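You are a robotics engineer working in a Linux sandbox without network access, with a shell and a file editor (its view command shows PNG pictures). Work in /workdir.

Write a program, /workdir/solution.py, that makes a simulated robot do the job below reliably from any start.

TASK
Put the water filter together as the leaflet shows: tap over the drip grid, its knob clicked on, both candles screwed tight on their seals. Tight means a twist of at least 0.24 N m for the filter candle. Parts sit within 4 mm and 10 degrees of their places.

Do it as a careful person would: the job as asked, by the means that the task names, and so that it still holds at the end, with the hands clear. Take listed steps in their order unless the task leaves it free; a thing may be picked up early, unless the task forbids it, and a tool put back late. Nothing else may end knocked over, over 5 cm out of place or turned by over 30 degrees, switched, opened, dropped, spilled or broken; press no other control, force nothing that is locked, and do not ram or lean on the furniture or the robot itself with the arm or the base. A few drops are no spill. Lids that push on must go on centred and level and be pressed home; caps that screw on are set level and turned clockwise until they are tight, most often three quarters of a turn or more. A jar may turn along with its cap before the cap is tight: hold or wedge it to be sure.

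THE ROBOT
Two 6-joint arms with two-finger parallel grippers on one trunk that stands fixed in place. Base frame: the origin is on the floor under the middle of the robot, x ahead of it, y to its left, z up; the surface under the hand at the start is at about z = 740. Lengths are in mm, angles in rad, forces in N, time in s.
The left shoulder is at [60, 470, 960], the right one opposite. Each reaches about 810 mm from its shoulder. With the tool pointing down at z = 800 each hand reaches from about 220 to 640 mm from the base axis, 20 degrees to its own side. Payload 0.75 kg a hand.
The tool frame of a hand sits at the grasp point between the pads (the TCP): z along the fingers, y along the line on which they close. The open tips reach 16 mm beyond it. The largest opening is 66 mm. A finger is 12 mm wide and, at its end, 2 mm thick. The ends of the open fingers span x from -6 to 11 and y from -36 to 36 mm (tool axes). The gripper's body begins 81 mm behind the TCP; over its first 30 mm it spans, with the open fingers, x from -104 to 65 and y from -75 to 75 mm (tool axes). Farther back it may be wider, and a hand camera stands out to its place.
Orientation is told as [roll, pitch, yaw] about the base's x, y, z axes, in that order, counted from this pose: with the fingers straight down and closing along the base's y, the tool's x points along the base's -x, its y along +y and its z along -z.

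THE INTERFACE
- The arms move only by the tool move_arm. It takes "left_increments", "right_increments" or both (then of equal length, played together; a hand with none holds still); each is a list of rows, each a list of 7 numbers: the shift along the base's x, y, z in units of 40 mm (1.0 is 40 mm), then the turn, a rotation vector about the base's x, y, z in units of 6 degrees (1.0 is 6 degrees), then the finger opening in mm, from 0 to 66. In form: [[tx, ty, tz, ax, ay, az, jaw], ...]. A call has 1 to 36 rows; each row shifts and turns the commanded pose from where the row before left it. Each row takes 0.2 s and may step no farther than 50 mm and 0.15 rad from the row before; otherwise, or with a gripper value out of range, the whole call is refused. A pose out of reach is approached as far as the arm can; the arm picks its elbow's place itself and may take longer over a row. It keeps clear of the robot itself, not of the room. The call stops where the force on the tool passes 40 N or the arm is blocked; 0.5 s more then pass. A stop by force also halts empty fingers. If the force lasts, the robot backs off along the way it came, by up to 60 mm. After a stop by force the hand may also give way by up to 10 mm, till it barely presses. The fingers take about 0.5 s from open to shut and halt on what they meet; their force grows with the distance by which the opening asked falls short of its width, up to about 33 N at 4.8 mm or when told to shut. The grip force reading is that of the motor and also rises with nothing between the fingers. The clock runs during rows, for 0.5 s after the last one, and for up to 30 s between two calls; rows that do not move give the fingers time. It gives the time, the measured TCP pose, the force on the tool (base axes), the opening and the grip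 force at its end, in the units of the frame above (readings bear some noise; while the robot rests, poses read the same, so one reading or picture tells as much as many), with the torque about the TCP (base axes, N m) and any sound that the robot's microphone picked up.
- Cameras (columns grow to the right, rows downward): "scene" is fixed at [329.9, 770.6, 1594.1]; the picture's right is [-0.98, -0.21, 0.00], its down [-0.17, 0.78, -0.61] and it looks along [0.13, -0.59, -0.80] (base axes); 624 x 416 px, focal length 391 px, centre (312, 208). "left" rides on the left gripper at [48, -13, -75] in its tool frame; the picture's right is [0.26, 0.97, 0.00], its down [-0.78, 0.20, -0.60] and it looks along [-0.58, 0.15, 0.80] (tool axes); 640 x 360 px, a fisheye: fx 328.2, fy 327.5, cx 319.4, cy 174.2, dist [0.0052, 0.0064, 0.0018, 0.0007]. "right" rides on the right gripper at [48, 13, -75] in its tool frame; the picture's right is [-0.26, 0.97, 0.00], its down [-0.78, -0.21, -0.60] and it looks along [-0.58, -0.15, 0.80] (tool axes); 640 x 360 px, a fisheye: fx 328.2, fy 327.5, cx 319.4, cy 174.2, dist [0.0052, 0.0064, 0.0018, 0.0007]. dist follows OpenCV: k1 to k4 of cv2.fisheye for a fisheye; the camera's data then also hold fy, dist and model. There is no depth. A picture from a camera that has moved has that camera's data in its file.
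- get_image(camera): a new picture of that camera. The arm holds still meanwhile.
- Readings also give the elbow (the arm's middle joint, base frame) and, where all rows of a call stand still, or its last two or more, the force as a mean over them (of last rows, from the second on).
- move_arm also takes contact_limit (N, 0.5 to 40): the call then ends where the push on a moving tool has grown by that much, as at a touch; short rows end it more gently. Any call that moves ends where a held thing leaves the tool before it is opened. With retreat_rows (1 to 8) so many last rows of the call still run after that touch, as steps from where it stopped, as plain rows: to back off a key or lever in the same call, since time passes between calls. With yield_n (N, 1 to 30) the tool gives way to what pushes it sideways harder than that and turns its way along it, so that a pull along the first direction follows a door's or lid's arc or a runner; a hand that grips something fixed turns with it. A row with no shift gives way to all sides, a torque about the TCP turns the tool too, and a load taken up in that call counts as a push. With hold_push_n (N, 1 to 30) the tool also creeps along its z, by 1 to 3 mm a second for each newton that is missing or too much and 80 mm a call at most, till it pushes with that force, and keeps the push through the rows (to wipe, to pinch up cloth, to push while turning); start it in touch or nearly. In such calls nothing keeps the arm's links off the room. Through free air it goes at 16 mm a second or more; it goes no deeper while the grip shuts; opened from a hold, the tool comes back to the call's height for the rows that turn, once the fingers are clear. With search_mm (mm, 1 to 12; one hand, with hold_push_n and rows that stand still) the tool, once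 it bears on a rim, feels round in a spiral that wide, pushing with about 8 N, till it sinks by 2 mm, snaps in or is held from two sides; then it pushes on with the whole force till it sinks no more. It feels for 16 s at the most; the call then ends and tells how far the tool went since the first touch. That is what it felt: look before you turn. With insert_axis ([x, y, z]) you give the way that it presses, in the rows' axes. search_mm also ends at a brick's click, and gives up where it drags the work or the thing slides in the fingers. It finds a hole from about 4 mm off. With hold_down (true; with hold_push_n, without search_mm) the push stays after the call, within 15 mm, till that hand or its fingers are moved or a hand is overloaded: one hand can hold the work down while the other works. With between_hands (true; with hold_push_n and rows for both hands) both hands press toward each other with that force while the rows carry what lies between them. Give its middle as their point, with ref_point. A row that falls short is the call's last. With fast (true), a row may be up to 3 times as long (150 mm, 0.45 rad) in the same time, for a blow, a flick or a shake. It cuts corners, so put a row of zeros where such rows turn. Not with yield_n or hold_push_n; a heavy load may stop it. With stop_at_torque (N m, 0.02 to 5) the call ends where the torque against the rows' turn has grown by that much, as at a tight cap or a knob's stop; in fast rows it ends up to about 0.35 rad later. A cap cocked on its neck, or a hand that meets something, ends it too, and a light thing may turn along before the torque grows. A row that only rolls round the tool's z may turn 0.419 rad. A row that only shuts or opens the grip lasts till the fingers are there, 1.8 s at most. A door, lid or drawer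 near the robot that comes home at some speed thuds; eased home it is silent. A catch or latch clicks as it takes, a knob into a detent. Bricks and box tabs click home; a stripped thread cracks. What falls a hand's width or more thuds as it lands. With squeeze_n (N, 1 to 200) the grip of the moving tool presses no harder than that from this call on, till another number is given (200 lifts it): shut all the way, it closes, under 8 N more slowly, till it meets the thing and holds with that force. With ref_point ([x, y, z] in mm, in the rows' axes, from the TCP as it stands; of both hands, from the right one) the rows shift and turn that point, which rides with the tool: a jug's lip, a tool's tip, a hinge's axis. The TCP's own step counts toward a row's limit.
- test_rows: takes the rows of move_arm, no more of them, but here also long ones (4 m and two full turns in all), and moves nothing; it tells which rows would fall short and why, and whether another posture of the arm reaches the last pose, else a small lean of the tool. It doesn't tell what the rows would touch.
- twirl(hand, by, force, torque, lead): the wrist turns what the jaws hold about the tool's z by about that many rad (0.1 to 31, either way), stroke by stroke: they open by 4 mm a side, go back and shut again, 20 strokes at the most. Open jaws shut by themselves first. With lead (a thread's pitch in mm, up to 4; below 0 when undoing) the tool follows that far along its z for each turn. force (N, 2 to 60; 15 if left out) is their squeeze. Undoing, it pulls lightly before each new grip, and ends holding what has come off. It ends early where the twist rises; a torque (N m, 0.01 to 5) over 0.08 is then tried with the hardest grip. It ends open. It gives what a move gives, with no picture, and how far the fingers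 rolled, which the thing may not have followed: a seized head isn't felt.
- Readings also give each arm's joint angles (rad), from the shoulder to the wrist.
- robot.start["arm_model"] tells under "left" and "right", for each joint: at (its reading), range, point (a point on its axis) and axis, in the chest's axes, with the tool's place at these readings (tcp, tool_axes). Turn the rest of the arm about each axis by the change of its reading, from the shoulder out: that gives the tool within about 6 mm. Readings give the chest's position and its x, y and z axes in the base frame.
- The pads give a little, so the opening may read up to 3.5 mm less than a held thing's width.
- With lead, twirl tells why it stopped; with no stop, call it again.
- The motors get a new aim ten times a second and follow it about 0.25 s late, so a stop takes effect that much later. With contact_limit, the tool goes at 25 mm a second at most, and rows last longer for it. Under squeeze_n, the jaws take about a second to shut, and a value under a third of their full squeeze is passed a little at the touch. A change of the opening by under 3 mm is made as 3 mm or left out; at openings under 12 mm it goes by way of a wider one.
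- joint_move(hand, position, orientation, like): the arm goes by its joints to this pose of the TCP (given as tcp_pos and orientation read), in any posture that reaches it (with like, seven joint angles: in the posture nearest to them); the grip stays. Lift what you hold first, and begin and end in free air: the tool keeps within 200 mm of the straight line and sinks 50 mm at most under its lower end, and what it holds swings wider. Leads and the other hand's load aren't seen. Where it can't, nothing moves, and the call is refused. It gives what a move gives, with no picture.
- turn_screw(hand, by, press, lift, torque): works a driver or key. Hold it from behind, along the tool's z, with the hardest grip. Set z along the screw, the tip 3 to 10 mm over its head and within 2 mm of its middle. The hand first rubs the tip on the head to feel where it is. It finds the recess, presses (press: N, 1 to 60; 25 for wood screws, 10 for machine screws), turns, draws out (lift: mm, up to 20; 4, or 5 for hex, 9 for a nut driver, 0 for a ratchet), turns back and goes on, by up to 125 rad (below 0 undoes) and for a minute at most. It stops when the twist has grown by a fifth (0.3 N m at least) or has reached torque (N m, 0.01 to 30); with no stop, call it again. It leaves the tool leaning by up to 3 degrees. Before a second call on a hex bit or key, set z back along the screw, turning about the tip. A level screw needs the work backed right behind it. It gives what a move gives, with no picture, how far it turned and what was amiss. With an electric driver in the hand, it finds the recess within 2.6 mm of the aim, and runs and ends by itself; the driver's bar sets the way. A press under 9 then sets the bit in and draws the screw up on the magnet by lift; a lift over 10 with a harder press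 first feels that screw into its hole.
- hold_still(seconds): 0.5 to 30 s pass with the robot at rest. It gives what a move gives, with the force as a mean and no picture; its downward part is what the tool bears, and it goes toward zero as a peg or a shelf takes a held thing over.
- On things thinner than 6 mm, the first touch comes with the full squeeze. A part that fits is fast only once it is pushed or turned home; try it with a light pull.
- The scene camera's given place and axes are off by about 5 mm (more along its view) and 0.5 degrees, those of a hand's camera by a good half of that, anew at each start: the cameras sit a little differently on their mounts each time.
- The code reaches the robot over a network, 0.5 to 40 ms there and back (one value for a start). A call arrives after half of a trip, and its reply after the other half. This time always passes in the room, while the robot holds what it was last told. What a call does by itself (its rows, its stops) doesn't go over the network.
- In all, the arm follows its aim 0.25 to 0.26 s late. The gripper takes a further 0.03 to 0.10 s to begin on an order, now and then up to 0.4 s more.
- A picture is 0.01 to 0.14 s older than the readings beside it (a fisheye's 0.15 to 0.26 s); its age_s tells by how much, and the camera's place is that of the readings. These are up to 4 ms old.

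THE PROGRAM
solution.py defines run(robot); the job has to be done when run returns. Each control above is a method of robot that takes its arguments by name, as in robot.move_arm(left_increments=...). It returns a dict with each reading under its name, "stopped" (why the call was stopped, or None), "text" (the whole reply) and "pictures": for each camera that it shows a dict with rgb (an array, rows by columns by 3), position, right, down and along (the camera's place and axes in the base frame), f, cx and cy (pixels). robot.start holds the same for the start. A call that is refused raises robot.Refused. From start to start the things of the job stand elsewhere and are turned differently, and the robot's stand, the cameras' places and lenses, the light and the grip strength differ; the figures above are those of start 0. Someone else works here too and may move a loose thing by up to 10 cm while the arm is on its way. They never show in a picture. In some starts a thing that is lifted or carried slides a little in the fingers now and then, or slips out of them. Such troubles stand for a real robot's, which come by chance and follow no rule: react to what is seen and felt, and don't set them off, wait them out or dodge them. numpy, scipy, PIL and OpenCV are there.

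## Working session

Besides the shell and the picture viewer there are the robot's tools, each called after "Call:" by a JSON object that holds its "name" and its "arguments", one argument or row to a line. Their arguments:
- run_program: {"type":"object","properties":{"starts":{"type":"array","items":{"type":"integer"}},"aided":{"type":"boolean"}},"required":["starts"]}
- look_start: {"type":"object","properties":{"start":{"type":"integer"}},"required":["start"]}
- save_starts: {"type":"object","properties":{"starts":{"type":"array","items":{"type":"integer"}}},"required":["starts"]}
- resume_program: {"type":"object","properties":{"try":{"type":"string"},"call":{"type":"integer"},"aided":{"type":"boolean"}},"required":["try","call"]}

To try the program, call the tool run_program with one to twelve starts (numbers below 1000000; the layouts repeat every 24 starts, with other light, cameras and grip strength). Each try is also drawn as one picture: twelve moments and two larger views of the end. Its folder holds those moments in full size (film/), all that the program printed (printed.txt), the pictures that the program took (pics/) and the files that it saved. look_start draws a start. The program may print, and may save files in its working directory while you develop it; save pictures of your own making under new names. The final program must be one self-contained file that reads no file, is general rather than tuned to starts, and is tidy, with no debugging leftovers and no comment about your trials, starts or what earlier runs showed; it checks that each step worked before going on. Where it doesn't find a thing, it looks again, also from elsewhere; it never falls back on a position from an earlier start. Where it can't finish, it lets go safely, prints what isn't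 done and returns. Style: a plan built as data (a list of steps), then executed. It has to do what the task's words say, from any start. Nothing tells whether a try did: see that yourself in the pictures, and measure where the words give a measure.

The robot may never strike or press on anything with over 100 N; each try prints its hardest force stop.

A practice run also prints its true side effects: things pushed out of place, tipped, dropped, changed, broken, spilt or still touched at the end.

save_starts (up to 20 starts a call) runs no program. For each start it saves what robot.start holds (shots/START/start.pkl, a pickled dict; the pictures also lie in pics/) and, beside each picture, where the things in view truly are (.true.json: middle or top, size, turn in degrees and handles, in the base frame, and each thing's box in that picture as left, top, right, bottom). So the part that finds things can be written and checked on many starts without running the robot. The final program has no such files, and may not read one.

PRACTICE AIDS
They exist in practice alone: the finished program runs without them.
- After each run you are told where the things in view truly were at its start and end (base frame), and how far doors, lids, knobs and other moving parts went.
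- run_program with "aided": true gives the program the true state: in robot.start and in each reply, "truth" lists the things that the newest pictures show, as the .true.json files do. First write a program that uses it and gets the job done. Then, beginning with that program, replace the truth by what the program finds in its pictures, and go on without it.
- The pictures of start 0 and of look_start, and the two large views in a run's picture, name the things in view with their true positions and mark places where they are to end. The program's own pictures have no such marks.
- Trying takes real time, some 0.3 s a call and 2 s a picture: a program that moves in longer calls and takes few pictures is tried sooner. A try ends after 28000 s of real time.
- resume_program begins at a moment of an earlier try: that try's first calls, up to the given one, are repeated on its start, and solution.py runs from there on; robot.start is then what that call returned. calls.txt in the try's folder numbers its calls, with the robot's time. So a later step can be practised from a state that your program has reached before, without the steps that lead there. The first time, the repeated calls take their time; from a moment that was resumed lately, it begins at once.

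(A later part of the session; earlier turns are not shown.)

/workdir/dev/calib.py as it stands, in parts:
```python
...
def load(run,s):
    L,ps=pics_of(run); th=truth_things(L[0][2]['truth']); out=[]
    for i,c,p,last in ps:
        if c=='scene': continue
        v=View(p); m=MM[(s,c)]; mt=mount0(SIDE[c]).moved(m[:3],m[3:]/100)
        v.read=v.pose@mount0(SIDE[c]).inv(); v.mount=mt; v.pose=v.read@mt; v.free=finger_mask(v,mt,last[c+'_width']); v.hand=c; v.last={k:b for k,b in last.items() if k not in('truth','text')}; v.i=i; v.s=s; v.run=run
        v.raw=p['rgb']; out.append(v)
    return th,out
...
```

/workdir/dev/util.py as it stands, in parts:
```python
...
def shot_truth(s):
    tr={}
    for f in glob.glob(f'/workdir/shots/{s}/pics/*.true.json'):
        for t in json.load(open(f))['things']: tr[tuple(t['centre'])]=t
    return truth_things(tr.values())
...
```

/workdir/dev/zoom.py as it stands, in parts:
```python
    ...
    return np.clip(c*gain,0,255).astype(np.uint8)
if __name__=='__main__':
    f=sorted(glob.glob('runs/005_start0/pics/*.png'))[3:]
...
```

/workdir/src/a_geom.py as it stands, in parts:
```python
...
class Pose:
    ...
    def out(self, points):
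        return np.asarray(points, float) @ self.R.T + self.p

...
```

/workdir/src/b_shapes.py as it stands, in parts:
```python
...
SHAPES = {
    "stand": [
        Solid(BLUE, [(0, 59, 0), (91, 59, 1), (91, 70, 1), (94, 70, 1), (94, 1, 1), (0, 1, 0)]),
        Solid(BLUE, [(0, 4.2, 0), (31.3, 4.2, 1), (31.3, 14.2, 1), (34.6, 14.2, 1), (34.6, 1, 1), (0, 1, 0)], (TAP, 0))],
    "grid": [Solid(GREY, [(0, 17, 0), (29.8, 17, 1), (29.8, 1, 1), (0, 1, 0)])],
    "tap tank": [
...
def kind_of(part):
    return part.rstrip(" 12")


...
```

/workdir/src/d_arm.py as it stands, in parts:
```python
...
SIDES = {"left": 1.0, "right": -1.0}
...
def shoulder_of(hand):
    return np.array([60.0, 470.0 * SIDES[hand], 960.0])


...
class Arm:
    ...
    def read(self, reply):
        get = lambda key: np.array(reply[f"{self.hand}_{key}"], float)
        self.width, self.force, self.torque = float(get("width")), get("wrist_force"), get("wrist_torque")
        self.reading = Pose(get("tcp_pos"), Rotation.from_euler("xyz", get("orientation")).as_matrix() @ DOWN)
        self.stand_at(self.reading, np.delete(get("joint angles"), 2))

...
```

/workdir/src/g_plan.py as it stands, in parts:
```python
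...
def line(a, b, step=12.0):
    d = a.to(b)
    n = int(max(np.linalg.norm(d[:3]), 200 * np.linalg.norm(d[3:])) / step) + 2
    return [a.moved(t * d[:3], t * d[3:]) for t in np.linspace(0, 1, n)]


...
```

```bash
cd /workdir && cat src/g_plan.py src/h_moves.py dev/x1.py dev/harness.py dev/util.py dev/common.py dev/mk.sh; sed -n 200,300p runs/009_start0/dev.txt
```

```text
# ---------------------------------------------------------------- grasps and free ways

class Trouble(Exception):
    """Something did not go as it should."""


# radius: 0 round the part's axis, else astride its rim. height: of the pinch over the foot. inset: of the pinch from
# the fingertips. width: of what is pinched. lean: the most that the fingers may lean. weight: of the part (N).
Pinch = namedtuple("Pinch", "radius height inset width lean weight squeeze", defaults=(200,))
PINCHES = {
    "stand": Pinch(92.7, 66.0, 4.0, 4, 0.80, 0.0),
    "grid": Pinch(0, 13.0, 5.0, 60, 0.55, 0.3),
    "tap tank": Pinch(86.7, 106.0, 11.0, 3, 0.66, 2.0),
    "knob": Pinch(0, 10.0, 6.5, 26, 0.55, 0.1),
    "cage": Pinch(0, 54.0, 11.0, 14, 0.66, 0.8),
    "dish": Pinch(86.2, 23.5, 8.0, 7, 0.66, 1.5),
    "cartridge": Pinch(0, 47.0, 6.0, 54, 0.66, 0.5),
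    "candle tank": Pinch(86.7, 84.0, 11.0, 3, 0.66, 1.5),
    "seal": Pinch(0, 5.5, 3.5, 34, 0.40, 0.05, 8),
    "candle": Pinch(0, 56.0, 6.0, 50, 0.55, 0.8),
    "lid": Pinch(0, 34.0, 10.0, 28, 0.66, 1.2),
}
HULLS = {kind: hull_points(kind) for kind in SHAPES}
PALM = np.array([(x, y, -81) for x in np.linspace(-45, 65, 7) for y in np.linspace(-75, 75, 9)]
                + [(x, y, z) for x in (-115, -95, -75, -55) for y in (-35, -12, 12, 35) for z in (-78, -120)]
                + [(x, y, -130) for x in (-45, 10, 65) for y in (-75, -25, 25, 75)]
                + [(x, y, -70) for x in (40, 60) for y in (-22, 0, 22)], float)
FINGER = np.vstack([np.linspace(FINGER_HULLS[0][i], FINGER_HULLS[0][j], 7) for i, j in ((1, 3), (2, 5))]
                   + [[(15.5, 31, -50), (26, 18, -50), (-28, 7, -57), (18, 33, -70)]])

Grasp = namedtuple("Grasp", "hand bearing side lean")


def hand_points(opening):
    return np.vstack([*on_fingers(FINGER, opening), PALM])


def gap_for(kind):
    """The opening with which the fingers go to a part."""
    return min(66.0, PINCHES[kind].width + 18.0)


def tool_on(kind, pose, grasp):
    """The tool's pose for a grasp of a part that stands upright at pose; bearing counts in the room."""
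    pinch = PINCHES[kind]
    R = tool_axes(grasp.bearing + grasp.side * np.pi / 2, grasp.lean)
    point = pose.p + pinch.radius * level(grasp.bearing) + pinch.height * UP
    return Pose(point - R @ [2.5, 0, 16 - pinch.inset], R)


def effort(hand, tool):
    """How awkward a tool pose is for an arm; infinite where it cannot be had."""
    q = joints_for(hand, tool)
    if not within_range(q):
        return np.inf
    return (max(0, 0.95 - q[2]) * 3.5) ** 2 + (max(0, 0.7 - q[4]) * 4) ** 2 + (q[3] / 1.5) ** 2 + (q[5] / 2.4) ** 2


def drawn_in(hand, tool):
    """The tool pose, brought towards the shoulder as far as is needed to reach it."""
    w = tool.p - TOOL * tool.R[:, 2] - shoulder_of(hand)
    excess = np.hypot(w[0], w[1]) - np.sqrt(max(592 ** 2 - w[2] ** 2, 200 ** 2))
    return tool.moved(-max(excess, 0) * level(bearing(w)))


def line(a, b, step=12.0):
    d = a.to(b)
    n = int(max(np.linalg.norm(d[:3]), 200 * np.linalg.norm(d[3:])) / step) + 2
    return [a.moved(t * d[:3], t * d[3:]) for t in np.linspace(0, 1, n)]


def paced(hand, path, step):
    """Joint angles along a path, spaced for a gentle start and a gentle end."""
    tools = [chain(hand, q).tool for q in path]
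    strides = [a.to(b) for a, b in zip(tools, tools[1:])]
    way = np.r_[0, np.cumsum([max(np.linalg.norm(d[:3]), 180 * np.linalg.norm(d[3:]), 1e-6) for d in strides])]
    stops = [0.0]
    while stops[-1] < way[-1]:
        stops.append(stops[-1] + min(step, 5 + stops[-1], 2.5 + 0.4 * (way[-1] - stops[-1])))
    return list(np.array([np.interp(stops[1:], way, column) for column in np.array(path).T]).T)


class Space:
    """Distances between a hand, with what it holds, and everything else."""

    def __init__(self, world):
        self.world = world

    def arm_points(self, hand, q, opening):
        c = self.world.links(hand, q)
        return np.vstack([c.tool.out(hand_points(opening))[::3], np.linspace(c.elbow, c.wrist, 6),
                          np.linspace(c.wrist, c.tool.p, 5)])

    def clearance(self, hand, tools, opening, load=None, skip=(), places=None):
        """The least gap at these tool poses. load is a kind and its pose in the tool; places replaces the parts'."""
        local = hand_points(opening)
        low = min(tool.out(local[2 * len(FINGER):])[:, 2].min() for tool in tools) - TABLE
        if load:
            local = np.vstack([local, load[1].out(HULLS[load[0]])])
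        points, gap = np.vstack([tool.out(local) for tool in tools]), min(40.0, low)
        places = places or {p: self.world.pose(p) for p in self.world.parts if self.world.holder[p] != hand}
        for part, pose in places.items():
            kind, q = kind_of(part), pose.into(points)
            near = (q[:, 2] < HEIGHT[kind] + gap) & (np.hypot(q[:, 0], q[:, 1]) < EXTENT[kind] + gap)
            if part not in skip and near.any():
                gap = min(gap, distance_to(kind, q[near]).min())
        return gap

    def gap_to_other_arm(self, hand, qs):
        other = self.world.arms[other_than(hand)]
        theirs = cKDTree(self.arm_points(other.hand, other.q, other.width))
        return min(theirs.query(self.arm_points(hand, q, 40))[0].min() for q in qs) - 45

    def route(self, hand, goal):
        """Legs of joint angles that lead to the goal: straight there, or up, across and down."""
        world, arm = self.world, self.world.arms[hand]
        part, start = world.held_by(hand), world.pose(hand)
        load, opening = part and (kind_of(part), world.value[part]), max(arm.width, arm.jaw)
        if not within_range(world.readings_for(hand, goal) * 0.995 + [0, 0, 0.03, 0, 0, 0]):
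            raise Trouble("a pose is out of reach")
        wanted = min(16, self.clearance(hand, [start], opening, load) - 1, self.clearance(hand, [goal], opening, load) - 1)
        routes = []
        for height in min(start.p[2], goal.p[2]) + np.array([-1, 0, 25, 50, 85, 120, 160, 200, 250, 300, 350]):
            a, b = (drawn_in(hand, end.up(max(0, height - end.p[2]))) for end in (start, goal))
            if height == min(start.p[2], goal.p[2]):
                a, b = (drawn_in(hand, end.up(max(start.p[2], goal.p[2]) - end.p[2])) for end in (start, goal))
            qa, qb = world.readings_for(hand, a), world.readings_for(hand, b)
            legs = [[world.readings_for(hand, t) for t in line(start, a)],
                    list(np.linspace(qa, qb, int(np.abs(qb - qa).max() / 0.04 + np.linalg.norm(a.p - b.p) / 30) + 2)),
                    [world.readings_for(hand, t) for t in line(b, goal)]]
            across = [world.links(hand, q).tool for q in legs[1]]
            ends = self.clearance(hand, line(start, a) + line(b, goal), opening, load) - wanted
            far = np.linalg.norm(a.p[:2] - b.p[:2]) > 60
            middle = self.clearance(hand, across, opening, load) - (16 if far else wanted)
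            floor = min(t.out(load[1].out(HULLS[load[0]]) if load else [[0, 0, 16]])[:, 2].min() for t in across) - TABLE
            margin = min(ends, middle, floor - 15 * far, self.gap_to_other_arm(hand, sum(legs, [])[::2]))
            routes.append((margin, [leg for leg in legs if np.abs(leg[-1] - leg[0]).max() > 0.002]))
            if margin >= 0:
                break
        margin, legs = max(routes, key=lambda r: r[0])
        if margin < -12:
            raise Trouble("there is no free way")
        return legs

    def stances(self, hand, part, pose, lean, turn_by, lift, places, bearings):
        """Grasps at this lean that are within reach for a part at pose, with their efforts."""
        kind = kind_of(part)
        for side in (-1, 1) if PINCHES[kind].radius else (1,):
            for a in bearings:
                grasp = Grasp(hand, a + turn_by, side, lean)
                tool = tool_on(kind, pose, grasp)
                cost = max(effort(hand, tool), effort(hand, tool.up(lift)))
                if cost < np.inf:
                    yield cost, grasp, tool

    def cramp(self, hand, part, tool, opening, places):
        """A cost for how near the open hand comes to other things on its way down to this pose."""
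        gap = self.clearance(hand, [tool.up(h) for h in (0, 12, 25, 45)], opening, skip=[part], places=places)
        return np.inf if gap < 1.5 else (max(0, 14 - gap) / 7) ** 2

    def best_grasps(self, part, source, target, turn_by=None, hands=SIDES, before=None, after=None, leans=None):
        """The cheapest way to take a part at source and set it at target: cost, and the grasps at both ends.

        turn_by lists the turns about the upright that the part may be given; None allows any.
        """
        kind, bearings, options = kind_of(part), np.arange(24) * np.pi / 12, []
        if leans is None:
            leans = [a for a in (0, 0.13, -0.13, 0.26, -0.26, 0.39, 0.52, 0.65, 0.78) if abs(a) <= PINCHES[kind].lean]
        for hand in hands:
            for lean in leans:
                takes = list(self.stances(hand, part, source, lean, 0, 35, before, bearings))
                for angle in turn_by or [0] if takes else ():
                    puts = list(self.stances(hand, part, target, lean, angle, 35, after, bearings))
                    for c1, g1, t1 in takes:
                        for c2, g2, t2 in puts:
                            twist = abs(wrap(g2.bearing - g1.bearing - angle))
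                            if g1.side == g2.side and (turn_by is None or twist < 0.01):
                                blind = bool(PINCHES[kind].radius) and g1.side != SIDES[hand]
                                options.append((c1 + c2 + 4 * lean ** 2 + 0.1 * twist + blind, g1, t1, g2, t2))
        best, cramps = (np.inf, None, None), {}
        for cost, g1, t1, g2, t2 in sorted(options, key=lambda o: o[0]):
            if cost >= best[0]:
                break
            for end, g, t, opening, places in ((0, g1, t1, gap_for(kind), before), (1, g2, t2, PINCHES[kind].width + 6, after)):
                if cost < best[0]:
                    if (end, g) not in cramps:
                        cramps[end, g] = self.cramp(g.hand, part, t, opening, places)
                    cost += cramps[end, g]
            best = min(best, (cost, g1, g2), key=lambda o: o[0])
        return best


def other_than(hand):
    return "left" if hand == "right" else "right"


# ---------------------------------------------------------------- moving the hands

class Mover:
    """Moves the tools to true poses."""

    def __init__(self, robot):
        self.robot = robot
        self.arms = {hand: Arm(robot, hand) for hand in SIDES}
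        self.world = World(robot, self.arms)
        self.space = Space(self.world)

    def rest_pose(self, hand):
        return Pose([330, 470 * SIDES[hand], 1010], tool_axes(0.0))

    def follow(self, hand, path, **options):
        reply = self.arms[hand].follow(path, **options)
        if reply["stopped"]:
            raise Trouble(f"the {hand} hand was stopped ({reply['stopped']})")
        return reply

    def travel(self, hand, goal):
        step = 28 if self.world.held_by(hand) else 42
        path = [q for leg in self.space.route(hand, goal) for q in paced(hand, leg, step)]
        if path:
            self.follow(hand, path, learn=0.7)

    def slide(self, hand, goal, step=15.0, learn=0.7, **options):
        path = [self.world.readings_for(hand, tool) for tool in line(self.world.pose(hand), goal)]
        return self.follow(hand, paced(hand, [self.arms[hand].q] + path[1:], step), learn=learn, **options)

    def settle(self, hand, goal, tolerance=0.7, point=(0, 0, 10), tries=4):
        """Corrects the tool's pose until a point of it (tool frame) is that near its place."""
        for _ in range(tries):
            tool = self.world.pose(hand)
            miss = goal.out(point) - tool.out(point)
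            if np.linalg.norm(miss * [1, 1, 0.5]) < tolerance and np.linalg.norm(tool.to(goal)[3:]) < 0.012:
                return
            self.slide(hand, goal)

    def rest(self, hand):
        self.travel(hand, self.rest_pose(hand))
        self.arms[hand].reset(self.world.readings_for(hand, self.rest_pose(hand)))

    def bear(self, hand, weight):
        part = self.world.held_by(hand)
        lever = self.world.pose(part).p - self.world.pose(hand).p if part else np.zeros(3)
        self.arms[hand].load = weight * np.r_[UP, np.cross(lever, UP)]
class X(Mover):
    def begin(s):
        for h in ('right','left'): s.arms[h].reset(joints_for(h,s.rest_pose(h)))
        v=s.world.take('scene'); seed_truth(s.world,Rec.truth); s.world.fit(v)
        for h in SIDES:
            s.travel(h,Pose([400,300*SIDES[h],1000],tool_axes(-0.5*SIDES[h])))
            v,ok=s.world.calibrate_camera(h); log('mount',ok); s.world.fit(v)
            s.travel(h,Pose([420,200*SIDES[h],960],tool_axes(-0.5*SIDES[h]+1.0,0.2))); s.world.look(h); s.rest(h)
    def pick(s,part,g,lift=25):
        W=s.world; h=g.hand; k=kind_of(part); arm=s.arms[h]; pin=PINCHES[k]
        tool=lambda: tool_on(k,W.pose(part),g)
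        over=HEIGHT[k]-pin.height+pin.inset
        arm.jaw=gap_for(k); s.travel(h,drawn_in(h,tool().up(over+30))); W.loosen(part,spread(3,0,0,0.02)); W.look(h)
        s.slide(h,tool().up(over+4)); s.settle(h,tool().up(over+4)); W.look(h); s.settle(h,tool().up(over+3))
        s.slide(h,tool(),step=6); s.settle(h,tool(),1.0,tries=2)
        inh=W.pose(h).inv()@W.pose(part); arm.grip(0,squeeze_n=pin.squeeze); log('gripped',arm.width,inh.p)
        W.hold(part,h,inh); W.loosen(part,spread(1.5,1.0,0.03,0.03)); W.look(h)
        if lift:
            s.bear(h,pin.weight); s.slide(h,W.pose(h).up(lift),step=8); W.loosen(part,spread(1.0,1.0,0.05,0.03)); W.look(h)
            log('in hand',W.value[part].p,inh.to(W.value[part])[3:]*57.3,'lead',arm.lead*1e3)
    def tool_for(s,part,target):
        W=s.world; return target@W.value[part].inv()
    def upright(s,part,p,yaw=None):
        R=s.world.pose(part).R; R=turn(np.cross(R[:,2],UP))@R
        return Pose(p,R if yaw is None else about_z(yaw))
    def release(s,part,h,rise=45):
        W=s.world; k=kind_of(part); P=W.pose(part); s.arms[h].grip(min(66,PINCHES[k].width+9)); W.put(part,P,spread(1.5,2,0.03,0.03),on=h); s.bear(h,0)
        s.slide(h,drawn_in(h,W.pose(h).up(rise)),step=10); W.look(h)
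    def park(s,part,xy,hands=SIDES):
        W=s.world; tg=Pose([*xy,TABLE]); c,g1,g2=s.space.best_grasps(part,W.pose(part),tg,hands=hands); log('grasp',c,g1,g2); h=g1.hand
        s.pick(part,g1); T=s.upright(part,tg.p); T=T.moved(0,[0,0,g2.bearing-g1.bearing]); goal=s.tool_for(part,T)
        s.travel(h,goal.up(20)); s.slide(h,goal.up(-1.5),step=5,learn=0); s.release(part,h)
        W.put_on_table(part,W.pose(part).p,W.pose(part).yaw,2); W.look(h)
traced(X,'pick','park','release')
def run(robot):
    r=Rec(robot); s=X(r); W=s.world
    try:
        s.begin()
        s.park('lid',(450,-455)); s.park('candle 1',(585,-440)); s.park('seal 1',(480,-320)); s.park('seal 2',(400,-320)); s.rest('right')
        s.park('tap tank',W.pose('tap tank').p[:2]+[-5,10]); s.park('dish',W.pose('dish').p[:2]+[0,20])
        s.park('cartridge',W.pose('cartridge').p[:2]+[0,20]); s.park('knob',W.pose('knob').p[:2]+[0,20]); s.rest('left')
        s.park('candle tank',W.pose('candle tank').p[:2]+[-5,-10])
    except Exception: log(traceback.format_exc())
    pickle.dump(r.calls,open('calls.pkl','wb'))


# ======== dev harness
import pickle, time, os, traceback
exec(open('/workdir/dev/util.py').read())
LOG=open('dev.txt','w'); T0=time.time()
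def log(*a):
    LOG.write(f'{time.time()-T0:4.0f} #{Rec.n} '+' '.join(str(x) for x in a)+'\n'); LOG.flush()
class Rec:
    n=0; truth=None
    def __init__(s,r): s.r=r; s.start=r.start; s.Refused=r.Refused; s.calls=[]; Rec.truth=r.start.get('truth')
    def __getattr__(s,name):
        def f(**k):
            o=getattr(s.r,name)(**k); Rec.n+=1; Rec.last=o
            if name=='get_image': Rec.truth=o.get('truth'); Rec.pic=o['pictures'][k['camera']]
            s.calls.append((name,k,{a:b for a,b in o.items() if a not in('pictures','truth')}))
            extra=[l for l in o.get('text','').split('\n') if not l.startswith(('left_','right_','clock','chest','left joints','right joints')) and l.strip()] if name!='get_image' else []
            if extra: log('   TEXT',name,' | '.join(extra)[:400])
            return o
        return f
NF=[0]
_fit=World.fit
def fit(self,view,parts=None):
    NF[0]+=1; before={p:self.pose(p) for p in self.parts}; c0=self.frame(view.camera)[0]; v0=dict(self.value)
    snap=dict(value=dict(self.value),index=dict(self.index),cov=self.cov.astype(np.float64),holder=dict(self.holder),arms={h:(a.q,a.sense,a.width) for h,a in self.arms.items()},pic=Rec.pic,camera=view.camera,parts=parts,truth=Rec.truth)
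    enc=lambda v:('P',v.p,v.R) if isinstance(v,Pose) else v
    snap['value']={k:enc(v) for k,v in snap['value'].items()}
    os.makedirs('snap',exist_ok=True); pickle.dump(snap,open(f'snap/{NF[0]}.pkl','wb'))
    seen=_fit(self,view,parts); d=c0.to(view.pose); tr=truth_things(Rec.truth or []); out=[]
    for p,x in seen.items():
        P=self.pose(p); e=''; c=[t for k,t in tr if k==kind_of(p)]
        if c:
            t=min(c,key=lambda t:np.linalg.norm(t.p-P.p)); h=HEIGHT[kind_of(p)]/2; ee=P.out([0,0,h])-t.out([0,0,h]); e=' e%.1f,%.1f,%.1f'%tuple(ee)
            if t.true_tilt or P.tilt>0.015: e+=' t%.1f/%d'%(np.degrees(P.tilt),t.true_tilt)
        mv=np.linalg.norm(v0[p].p-self.value[p].p)
        if self.holder[p] or mv>0.4 or (x.match<0.4 and x.samples>15) or P.p[2]>745 or p=='stand': out.append(f"{p}{'*' if self.holder[p] else ''}:{x.samples:.0f}/{x.match:.2f} m{mv:.1f}{e}")
    log(f'  look{NF[0]}',view.camera[0],np.round(d[:3],1),np.round(d[3:]*1e3),'; '.join(out))
    return seen
World.fit=fit
_follow=Arm.follow
def follow(self,path,**k):
    r=_follow(self,path,**k); a=chain(self.hand,path[-1]).tool; d=a.to(chain(self.hand,self.q).tool)
    log('  mv',self.hand[0],len(path),np.round(a.p).astype(int),'err',np.round(d[:3],1),np.round((self.q-path[-1])*1e3).astype(int),'F',np.round(self.force).astype(int),'w',self.width,'push' if k.get('wrench') is not None else '',r['stopped'] or '')
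    return r
Arm.follow=follow
def traced(cls,*names):
    for n in names:
        def w(f,n=n):
            def g(self,*a,**k):
                log(n.upper(),*[(np.round(x.p).astype(int) if isinstance(x,Pose) else x) for x in a]); return f(self,*a,**k)
            return g
        if hasattr(cls,n): setattr(cls,n,w(getattr(cls,n)))
def seed_truth(W,truth):
    T={}
    for k,p in truth_things(truth):
        n=k if k not in('seal','candle') else k+(' 2' if k+' 1' in T else ' 1'); T[n]=p; W.put_on_table(n,p.p[:2],p.yaw,1.0)
np.set_printoptions(suppress=True,linewidth=220,precision=2)
NAMES={'filter stand':'stand','drip grid':'grid','tap tank':'tap tank','stone cage':'cage','middle dish':'dish','carbon cartridge':'cartridge','candle tank':'candle tank','filter lid':'lid','rubber seal':'seal','tap knob':'knob','filter candle':'candle'}
def truth_things(tr):
    out=[]
    for t in tr:
        if t['name'] not in NAMES: continue
        k=NAMES[t['name']]; y=np.radians(t['yaw']); p=np.array(t['centre'],float); p[2]-=t['size'][2]/2
        if not t['tilt']: p[2]=t['foot_top_z'][0]
        if k in('stand','tap tank'):
            y-=np.pi/2; p-=level(y)*(34 if k=='stand' else 26)
        P=Pose(p,about_z(y)); P.true_tilt=t['tilt']; out.append((k,P))
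    return out
def shot_truth(s):
    tr={}
    for f in glob.glob(f'/workdir/shots/{s}/pics/*.true.json'):
        for t in json.load(open(f))['things']: tr[tuple(t['centre'])]=t
    return truth_things(tr.values())
def overlay(v,bodies,s=1.5,gain=1.2):
    im=np.clip(cv2.resize(v.rgb[:,:,::-1],None,fx=s,fy=s,interpolation=cv2.INTER_CUBIC)*gain,0,255).astype(np.uint8)
    for c in cv2.findContours(v.free.copy(),cv2.RETR_LIST,cv2.CHAIN_APPROX_NONE)[0]: cv2.polylines(im,[(c*s).astype(np.int32)],True,(255,0,255),1)
    for k in range(len(bodies)):
        e=edges_of(v,bodies,k)
        if not len(e.uv): continue
        r,w=likeliest(*peaks(v,e,3),0*e.uv[:,0],0.8)
        for (a,b),ww in zip(e.uv,w): cv2.circle(im,(int(round((a+.5)*s-.5)),int(round((b+.5)*s-.5))),1,(0,255,0) if ww>0.5 else (0,0,255),-1)
    return im
import pickle,glob,sys,os,json,time
for f in sorted(glob.glob('/workdir/src/[a-z]_*.py')): exec(compile(open(f).read(),f,'exec'))
exec(open('/workdir/dev/util.py').read())
#!/bin/bash
cd /workdir; cat src/[a-z]_*.py > solution.py; [ -n "$1" ] && cat dev/harness.py "$@" >> solution.py; python3 -m py_compile solution.py && wc -l solution.py
 518 #166 gripped 24.8 [ 2.94  0.19 19.66]
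 521 #167   look50 left [ 0.1  0.2 -0.1] [ 1.  0. -0.] knob*:57/0.71 m0.5 e-0.1,0.7,-0.1 t1.2/0; stand:48/0.72 m0.0 e0.1,0.2,0.2
 526 #168   mv l 5 [367 178 786] err [ 0.4 -0.9  2.4] [ 1 -6  0  0  0  0] F [-5  4 -1] w 24.8  
 529 #169   look51 left [ 0.3 -0.2  0.2] [-1. -1. -2.] stand:105/0.56 m0.0 e0.1,0.3,0.2; knob*:57/0.72 m0.2 e0.9,0.5,-0.9 t1.7/0
 529 #169 in hand [ 2.96 -0.31 19.91] [ 0.86  2.   -0.02] lead [[ -1.58 -21.77  -6.85  -3.31  -2.96   2.23]
 [  4.04  19.62   8.61   3.     2.18   3.29]]
 533 #170   mv l 4 [366 199 781] err [ 1.  -1.5  0.6] [ 1  0 -2 -1 -4  0] F [ 1 -3 -2] w 24.8  
 536 #171   mv l 5 [366 199 759] err [-1.3  1.4  1.1] [-1 -4  3  3  8 -4] F [0 1 3] w 24.8  
 536 #171 RELEASE knob left
 541 #173   mv l 6 [365 200 806] err [ 0.1  0.2 -0.4] [ 0  3 -3 -1  4  5] F [ 2  0 -3] w 34.9  
 543 #174   look52 left [-0.1  0.1 -0.1] [0. 0. 0.] stand:132/0.60 m0.0 e0.1,0.3,0.2; knob:73/0.73 m0.7 e-0.1,0.7,-1.1; tap tank:26/0.35 m0.0 e-0.1,0.3,-0.0
 546 #175   look53 left [-0.  -0.   0.1] [-0.  0.  0.] stand:131/0.60 m0.0 e0.1,0.3,0.2; tap tank:26/0.36 m0.0 e-0.1,0.3,0.0
 551 #176   mv l 14 [ 331  470 1011] err [-0.9 -1.1  1.5] [  5 -11   5  -1  -4   5] F [-4  0 -1] w 34.9  
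 552 #177 PARK candle tank [ 659.23 -161.78]
 552 #177 grasp 1.1190255988368978 Grasp(hand='right', bearing=np.float64(2.8797932657906435), side=-1, lean=0.39) Grasp(hand='right', bearing=np.float64(2.6179938779914944), side=-1, lean=0.39)
 552 #177 PICK candle tank Grasp(hand='right', bearing=np.float64(2.8797932657906435), side=-1, lean=0.39)
 558 #178   mv r 17 [ 581 -127  883] err [1.2 0.5 2. ] [ 1  1 -9 -4  3  1] F [12  6  2] w 20.4  
 561 #179   look54 right [ 0.4 -0.8 -0.8] [-1.  2. -3.] stand:168/0.66 m0.1 e0.1,0.3,0.2; tap tank:96/0.37 m0.0 e-0.2,0.2,-0.0
 564 #180   mv r 5 [ 580 -126  858] err [-0.8 -1.6  0.2] [-2 -4  7 -1  1 -3] F [-5 -3  0] w 20.4  
 566 #181   mv r 1 [ 581 -127  858] err [ 0.7 -0.4  0.9] [-1  0 -3 -2  2  7] F [ 2  0 -1] w 20.4  
 567 #182   mv r 1 [ 581 -127  858] err [-0.7 -0.7 -1. ] [ 0  1  1  0  3 -5] F [-11  -5  -2] w 20.4  
 569 #183   mv r 1 [ 581 -127  858] err [ 0.1 -0.2 -0.1] [-1  0  0  1  0 -5] F [-14  -6  -2] w 20.4  
 571 #184   look55 right [ 0.1 -0.3 -0.6] [-1.  1. -1.] stand:125/0.62 m0.0 e0.1,0.3,0.3; tap tank:98/0.35 m0.0 e-0.1,0.2,-0.0
 573 #185   mv r 1 [ 580 -127  857] err [ 0.4 -0.8 -0.6] [-1  1  0  0  0  1] F [12  5  1] w 20.4  
 576 #186   mv r 5 [ 581 -127  832] err [-0.2 -0.6 -2.3] [-1  3  1  0 -1  2] F [-4 -3 -2] w 20.4  
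 578 #187   mv r 1 [ 581 -127  832] err [1.  0.  0.1] [ 0  3 -5 -3  0  3] F [14  8  0] w 20.4  
 580 #188   mv r 1 [ 581 -127  832] err [-0.8  0.2 -1.1] [ 0  2 -1  4  3 -1] F [14  8  0] w 20.4  
 582 #189 gripped 2.7 [ 34.03 -87.73  81.28]
 585 #190   look56 right [-0.3  0.1 -0.4] [-1.  2.  1.] candle tank*:157/0.61 m2.9 e0.2,-0.4,0.1; stand:25/0.67 m0.0 e0.1,0.3,0.3
 590 #191   mv r 5 [ 579 -125  857] err [ 0.2 -1.7 -5.2] [-1  6  4 -5 -5  4] F [11  5 -5] w 2.7  
 593 #192   look57 right [-0.  -0.2 -0.5] [-0.  1. -1.] candle tank*:154/0.63 m4.2 e-0.8,-0.8,0.1 t2.2/2; stand:54/0.74 m0.0 e0.1,0.3,0.3
 593 #192 in hand [ 37.65 -82.76  83.27] [-1.3  -0.13  2.71] lead [[ -1.2  -26.22  -3.48  -0.95  -2.52  -0.69]
 [  3.77  12.97   8.07   2.91   5.83   2.57]]
 599 #193   mv r 6 [ 587 -113  852] err [-1.  -0.3 -4.5] [ 1  5  5 -2 -5  4] F [ 9  5 -6] w 2.8  
 602 #194   mv r 4 [ 587 -113  831] err [-0.   1.4  6.4] [ 1 -8 -4  3  8  3] F [-6 -3 -4] w 2.8  
 602 #194 RELEASE candle tank right
 607 #196   mv r 6 [ 587 -112  883] err [-0.9 -0.1  2. ] [ 0 -5  3  1  3 -3] F [-6 -3 -4] w 11.8  
 610 #197   look58 right [ 0.2 -0.   0.3] [ 2.  0. -2.] stand:273/0.56 m0.0 e0.1,0.3,0.3; candle tank:173/0.67 m3.7 e-0.4,-2.0,1.8
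 613 #198   look59 right [-0.1 -0.2 -0.5] [-1.  2. -0.] stand:274/0.47 m0.1 e0.1,0.3,0.3; candle tank:183/0.65 m1.9 e1.2,-0.4,0.0
```

View /workdir/start0/pics/000_scene.png

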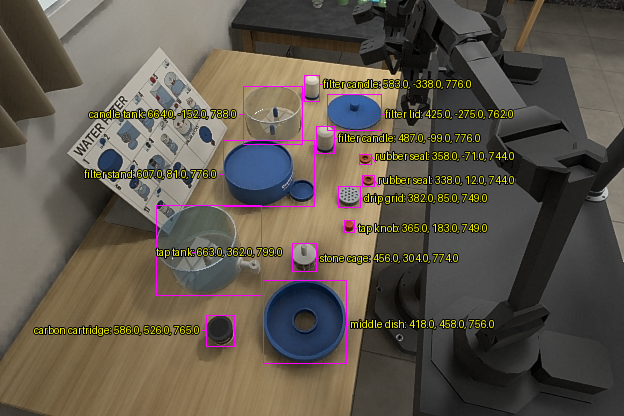

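```bash
cd /workdir && ls runs/009_start0 runs/009_start0/film runs/009_start0/pics | head -60; python3 -c "
import json
d=json.load(open('shots/0/pics/'+[f for f in __import__('os').listdir('shots/0/pics') if 'scene' in f and 'true' in f][0]))
print(json.dumps(d)[:5000])"
```

```text
runs/009_start0:
calls.pkl
calls.txt
dev.txt
film
film.png
pics
printed.txt
snap
solution.py

runs/009_start0/film:
00_0s.png
01_18s.png
02_39s.png
03_66s.png
04_82s.png
05_106s.png
06_131s.png
07_160s.png
08_191s.png
09_238s.png
10_282s.png
11_329s.png

runs/009_start0/pics:
000_left.json
000_left.png
000_right.json
000_right.png
000_scene.json
000_scene.png
003_scene.json
003_scene.png
005_left.json
005_left.png
008_left.json
008_left.png
013_right.json
013_right.png
016_right.json
016_right.png
021_right.json
021_right.png
026_right.json
026_right.png
036_right.json
036_right.png
038_right.json
038_right.png
045_right.json
045_right.png
046_right.json
046_right.png
049_right.json
049_right.png
056_right.json
056_right.png
064_right.json
064_right.png
{"time_s": 0.0, "things": [{"name": "filter stand", "centre": [607.0, 81.0, 776.0], "size": [190.0, 258.0, 72.0], "yaw": -98.0, "tilt": 0, "foot_top_z": [740.0, 812.0], "box": [223, 140, 314, 206]}, {"name": "drip grid", "centre": [382.0, 85.0, 749.0], "size": [60.0, 60.0, 18.0], "yaw": 97.0, "tilt": 0, "foot_top_z": [740.0, 758.0], "box": [338, 186, 360, 207]}, {"name": "tap tank", "centre": [663.0, 362.0, 799.0], "size": [176.0, 228.0, 118.0], "yaw": -92.0, "tilt": 0, "foot_top_z": [740.0, 858.0], "box": [156, 205, 261, 295]}, {"name": "stone cage", "centre": [456.0, 304.0, 774.0], "size": [58.0, 58.0, 68.0], "yaw": 100.0, "tilt": 0, "foot_top_z": [740.0, 808.0], "box": [292, 243, 316, 271]}, {"name": "middle dish", "centre": [418.0, 458.0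, 756.0], "size": [180.0, 180.0, 32.0], "yaw": 85.0, "tilt": 0, "foot_top_z": [740.0, 772.0], "box": [263, 280, 346, 363]}, {"name": "carbon cartridge", "centre": [586.0, 526.0, 765.0], "size": [54.0, 54.0, 51.0], "yaw": 101.0, "tilt": 0, "foot_top_z": [740.0, 791.0], "box": [206, 315, 234, 346]}, {"name": "candle tank", "centre": [664.0, -152.0, 788.0], "size": [176.0, 176.0, 96.0], "yaw": -81.0, "tilt": 0, "foot_top_z": [740.0, 836.0], "box": [243, 86, 302, 144]}, {"name": "filter lid", "centre": [425.0, -275.0, 762.0], "size": [180.0, 180.0, 45.0], "yaw": 86.0, "tilt": 0, "foot_top_z": [740.0, 785.0], "box": [327, 94, 381, 130]}, {"name": "rubber seal", "centre": [338.0, 12.0, 744.0], "size": [34.0, 34.0, 9.0], "yaw": 75.0, "tilt": 0, "foot_top_z": [740.0, 749.0], "box": [362, 175, 374, 186]}, {"name": "rubber seal", "centre": [358.0, -71.0, 744.0], "size": [34.0, 34.0, 9.0], "yaw": 77.0, "tilt": 0, "foot_top_z": [740.0, 749.0], "box": [359, 154, 371, 164]}, {"name": "tap knob", "centre": [365.0, 183.0, 749.0], "size": [26.0, 26.0, 18.0], "yaw": 120.0, "tilt": 0, "foot_top_z": [740.0, 757.0], "box": [344, 220, 354, 232]}, {"name": "filter candle", "centre": [487.0, -99.0, 776.0], "size": [53.0, 53.0, 72.0], "yaw": 85.0, "tilt": 0, "foot_top_z": [740.0, 812.0], "box": [316, 126, 334, 153]}, {"name": "filter candle", "centre": [583.0, -338.0, 776.0], "size": [53.0, 53.0, 72.0], "yaw": 81.0, "tilt": 0, "foot_top_z": [740.0, 812.0], "box": [304, 75, 319, 101]}]}
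```

```bash
cd /workdir && cat dev/top.py; cat > dev/top.py <<'E'
exec(open('/workdir/dev/common.py').read())
def draw(things,title='',extra=None,S=0.36):
    W,H=int(1500*S),int(760*S); im=np.full((H,W,3),255,np.uint8)
    px=lambda p:(int((800-p[1])*S),int((900-p[0])*S))
    for h in SIDES:
        for r in (556,604): cv2.circle(im,px(shoulder_of(h)),int(r*S),(220,220,220),1)
    cv2.line(im,px((290,750)),px((290,-560)),(0,0,0),1)
    for k,p in things:
        for s in SHAPES[kind_of(k)]:
            cv2.circle(im,px(p.out([*s.at,0])),int(max(c[0] for c in s.profile)*S),tuple(int(0.8*c) for c in s.colour[::-1]),2)
        cv2.putText(im,k.replace('candle tank','CT')[:4],px(p.p+[0,14,0]),0,0.33,(0,0,0))
    cv2.circle(im,px((390,-112)),int(94*S),(0,200,0),1)
    cv2.putText(im,title,(5,15),0,0.5,(0,0,0)); return im
if __name__=='__main__':
    ss=[int(a) for a in sys.argv[1:]]
    ims=[draw(shot_truth(s),str(s)) for s in ss]
    while len(ims)%3: ims.append(ims[0]*0)
    cv2.imwrite('/workdir/dev/m.png',np.vstack([np.hstack(ims[i:i+3]) for i in range(0,len(ims),3)]))
E
OMP_NUM_THREADS=1 python3 dev/top.py 0 1 2 3 4 5 6 7 8 9 10 14 18 20 23
```

```text
exec(open('dev/common.py').read())
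RAD={'stand':95,'grid':30,'tap tank':88,'knob':13,'cage':29,'dish':90,'cartridge':27,'candle tank':88,'seal':17,'candle':26.5,'lid':90}
ims=[]
for s in range(24):
    d=pickle.load(open(f'shots/{s}/start.pkl','rb')); v=View(d['pictures']['scene'])
    tr={}
    for f in glob.glob(f'shots/{s}/pics/*.true.json'):
        for t in json.load(open(f))['things']: tr[tuple(t['centre'])]=t
    th=truth_things(tr.values())
    k=3.6; X,Y=np.meshgrid(np.arange(950,150,-k),np.arange(900,-850,-k),indexing='ij')
    im=np.clip(v.sample(v.rgb,v.pixels(np.dstack([X,Y,740+0*X])),0)[:,:,::-1]*1.2,0,255).astype(np.uint8).copy()
    px=lambda p:(int((900-p[1])/k),int((950-p[0])/k))
    for kind,p in th:
        cv2.circle(im,px(p.p),int(RAD[kind]/k),(0,255,0),1)
        if kind in('stand','tap tank'): cv2.circle(im,px(p.out([128,0,0])),int((35 if kind=='stand' else 12)/k),(0,255,0),1)
    cv2.circle(im,px((400,-110)),int(95/k),(0,0,255),1)
    cv2.line(im,px((300,900)),px((300,-850)),(255,255,0),1)
    cv2.putText(im,f'{s} n={len(th)}',(5,18),0,0.6,(0,255,255),2); ims.append(im)
cv2.imwrite('dev/m.png',cv2.vconcat([cv2.hconcat(ims[i:i+4]) for i in range(0,24,4)]))
```

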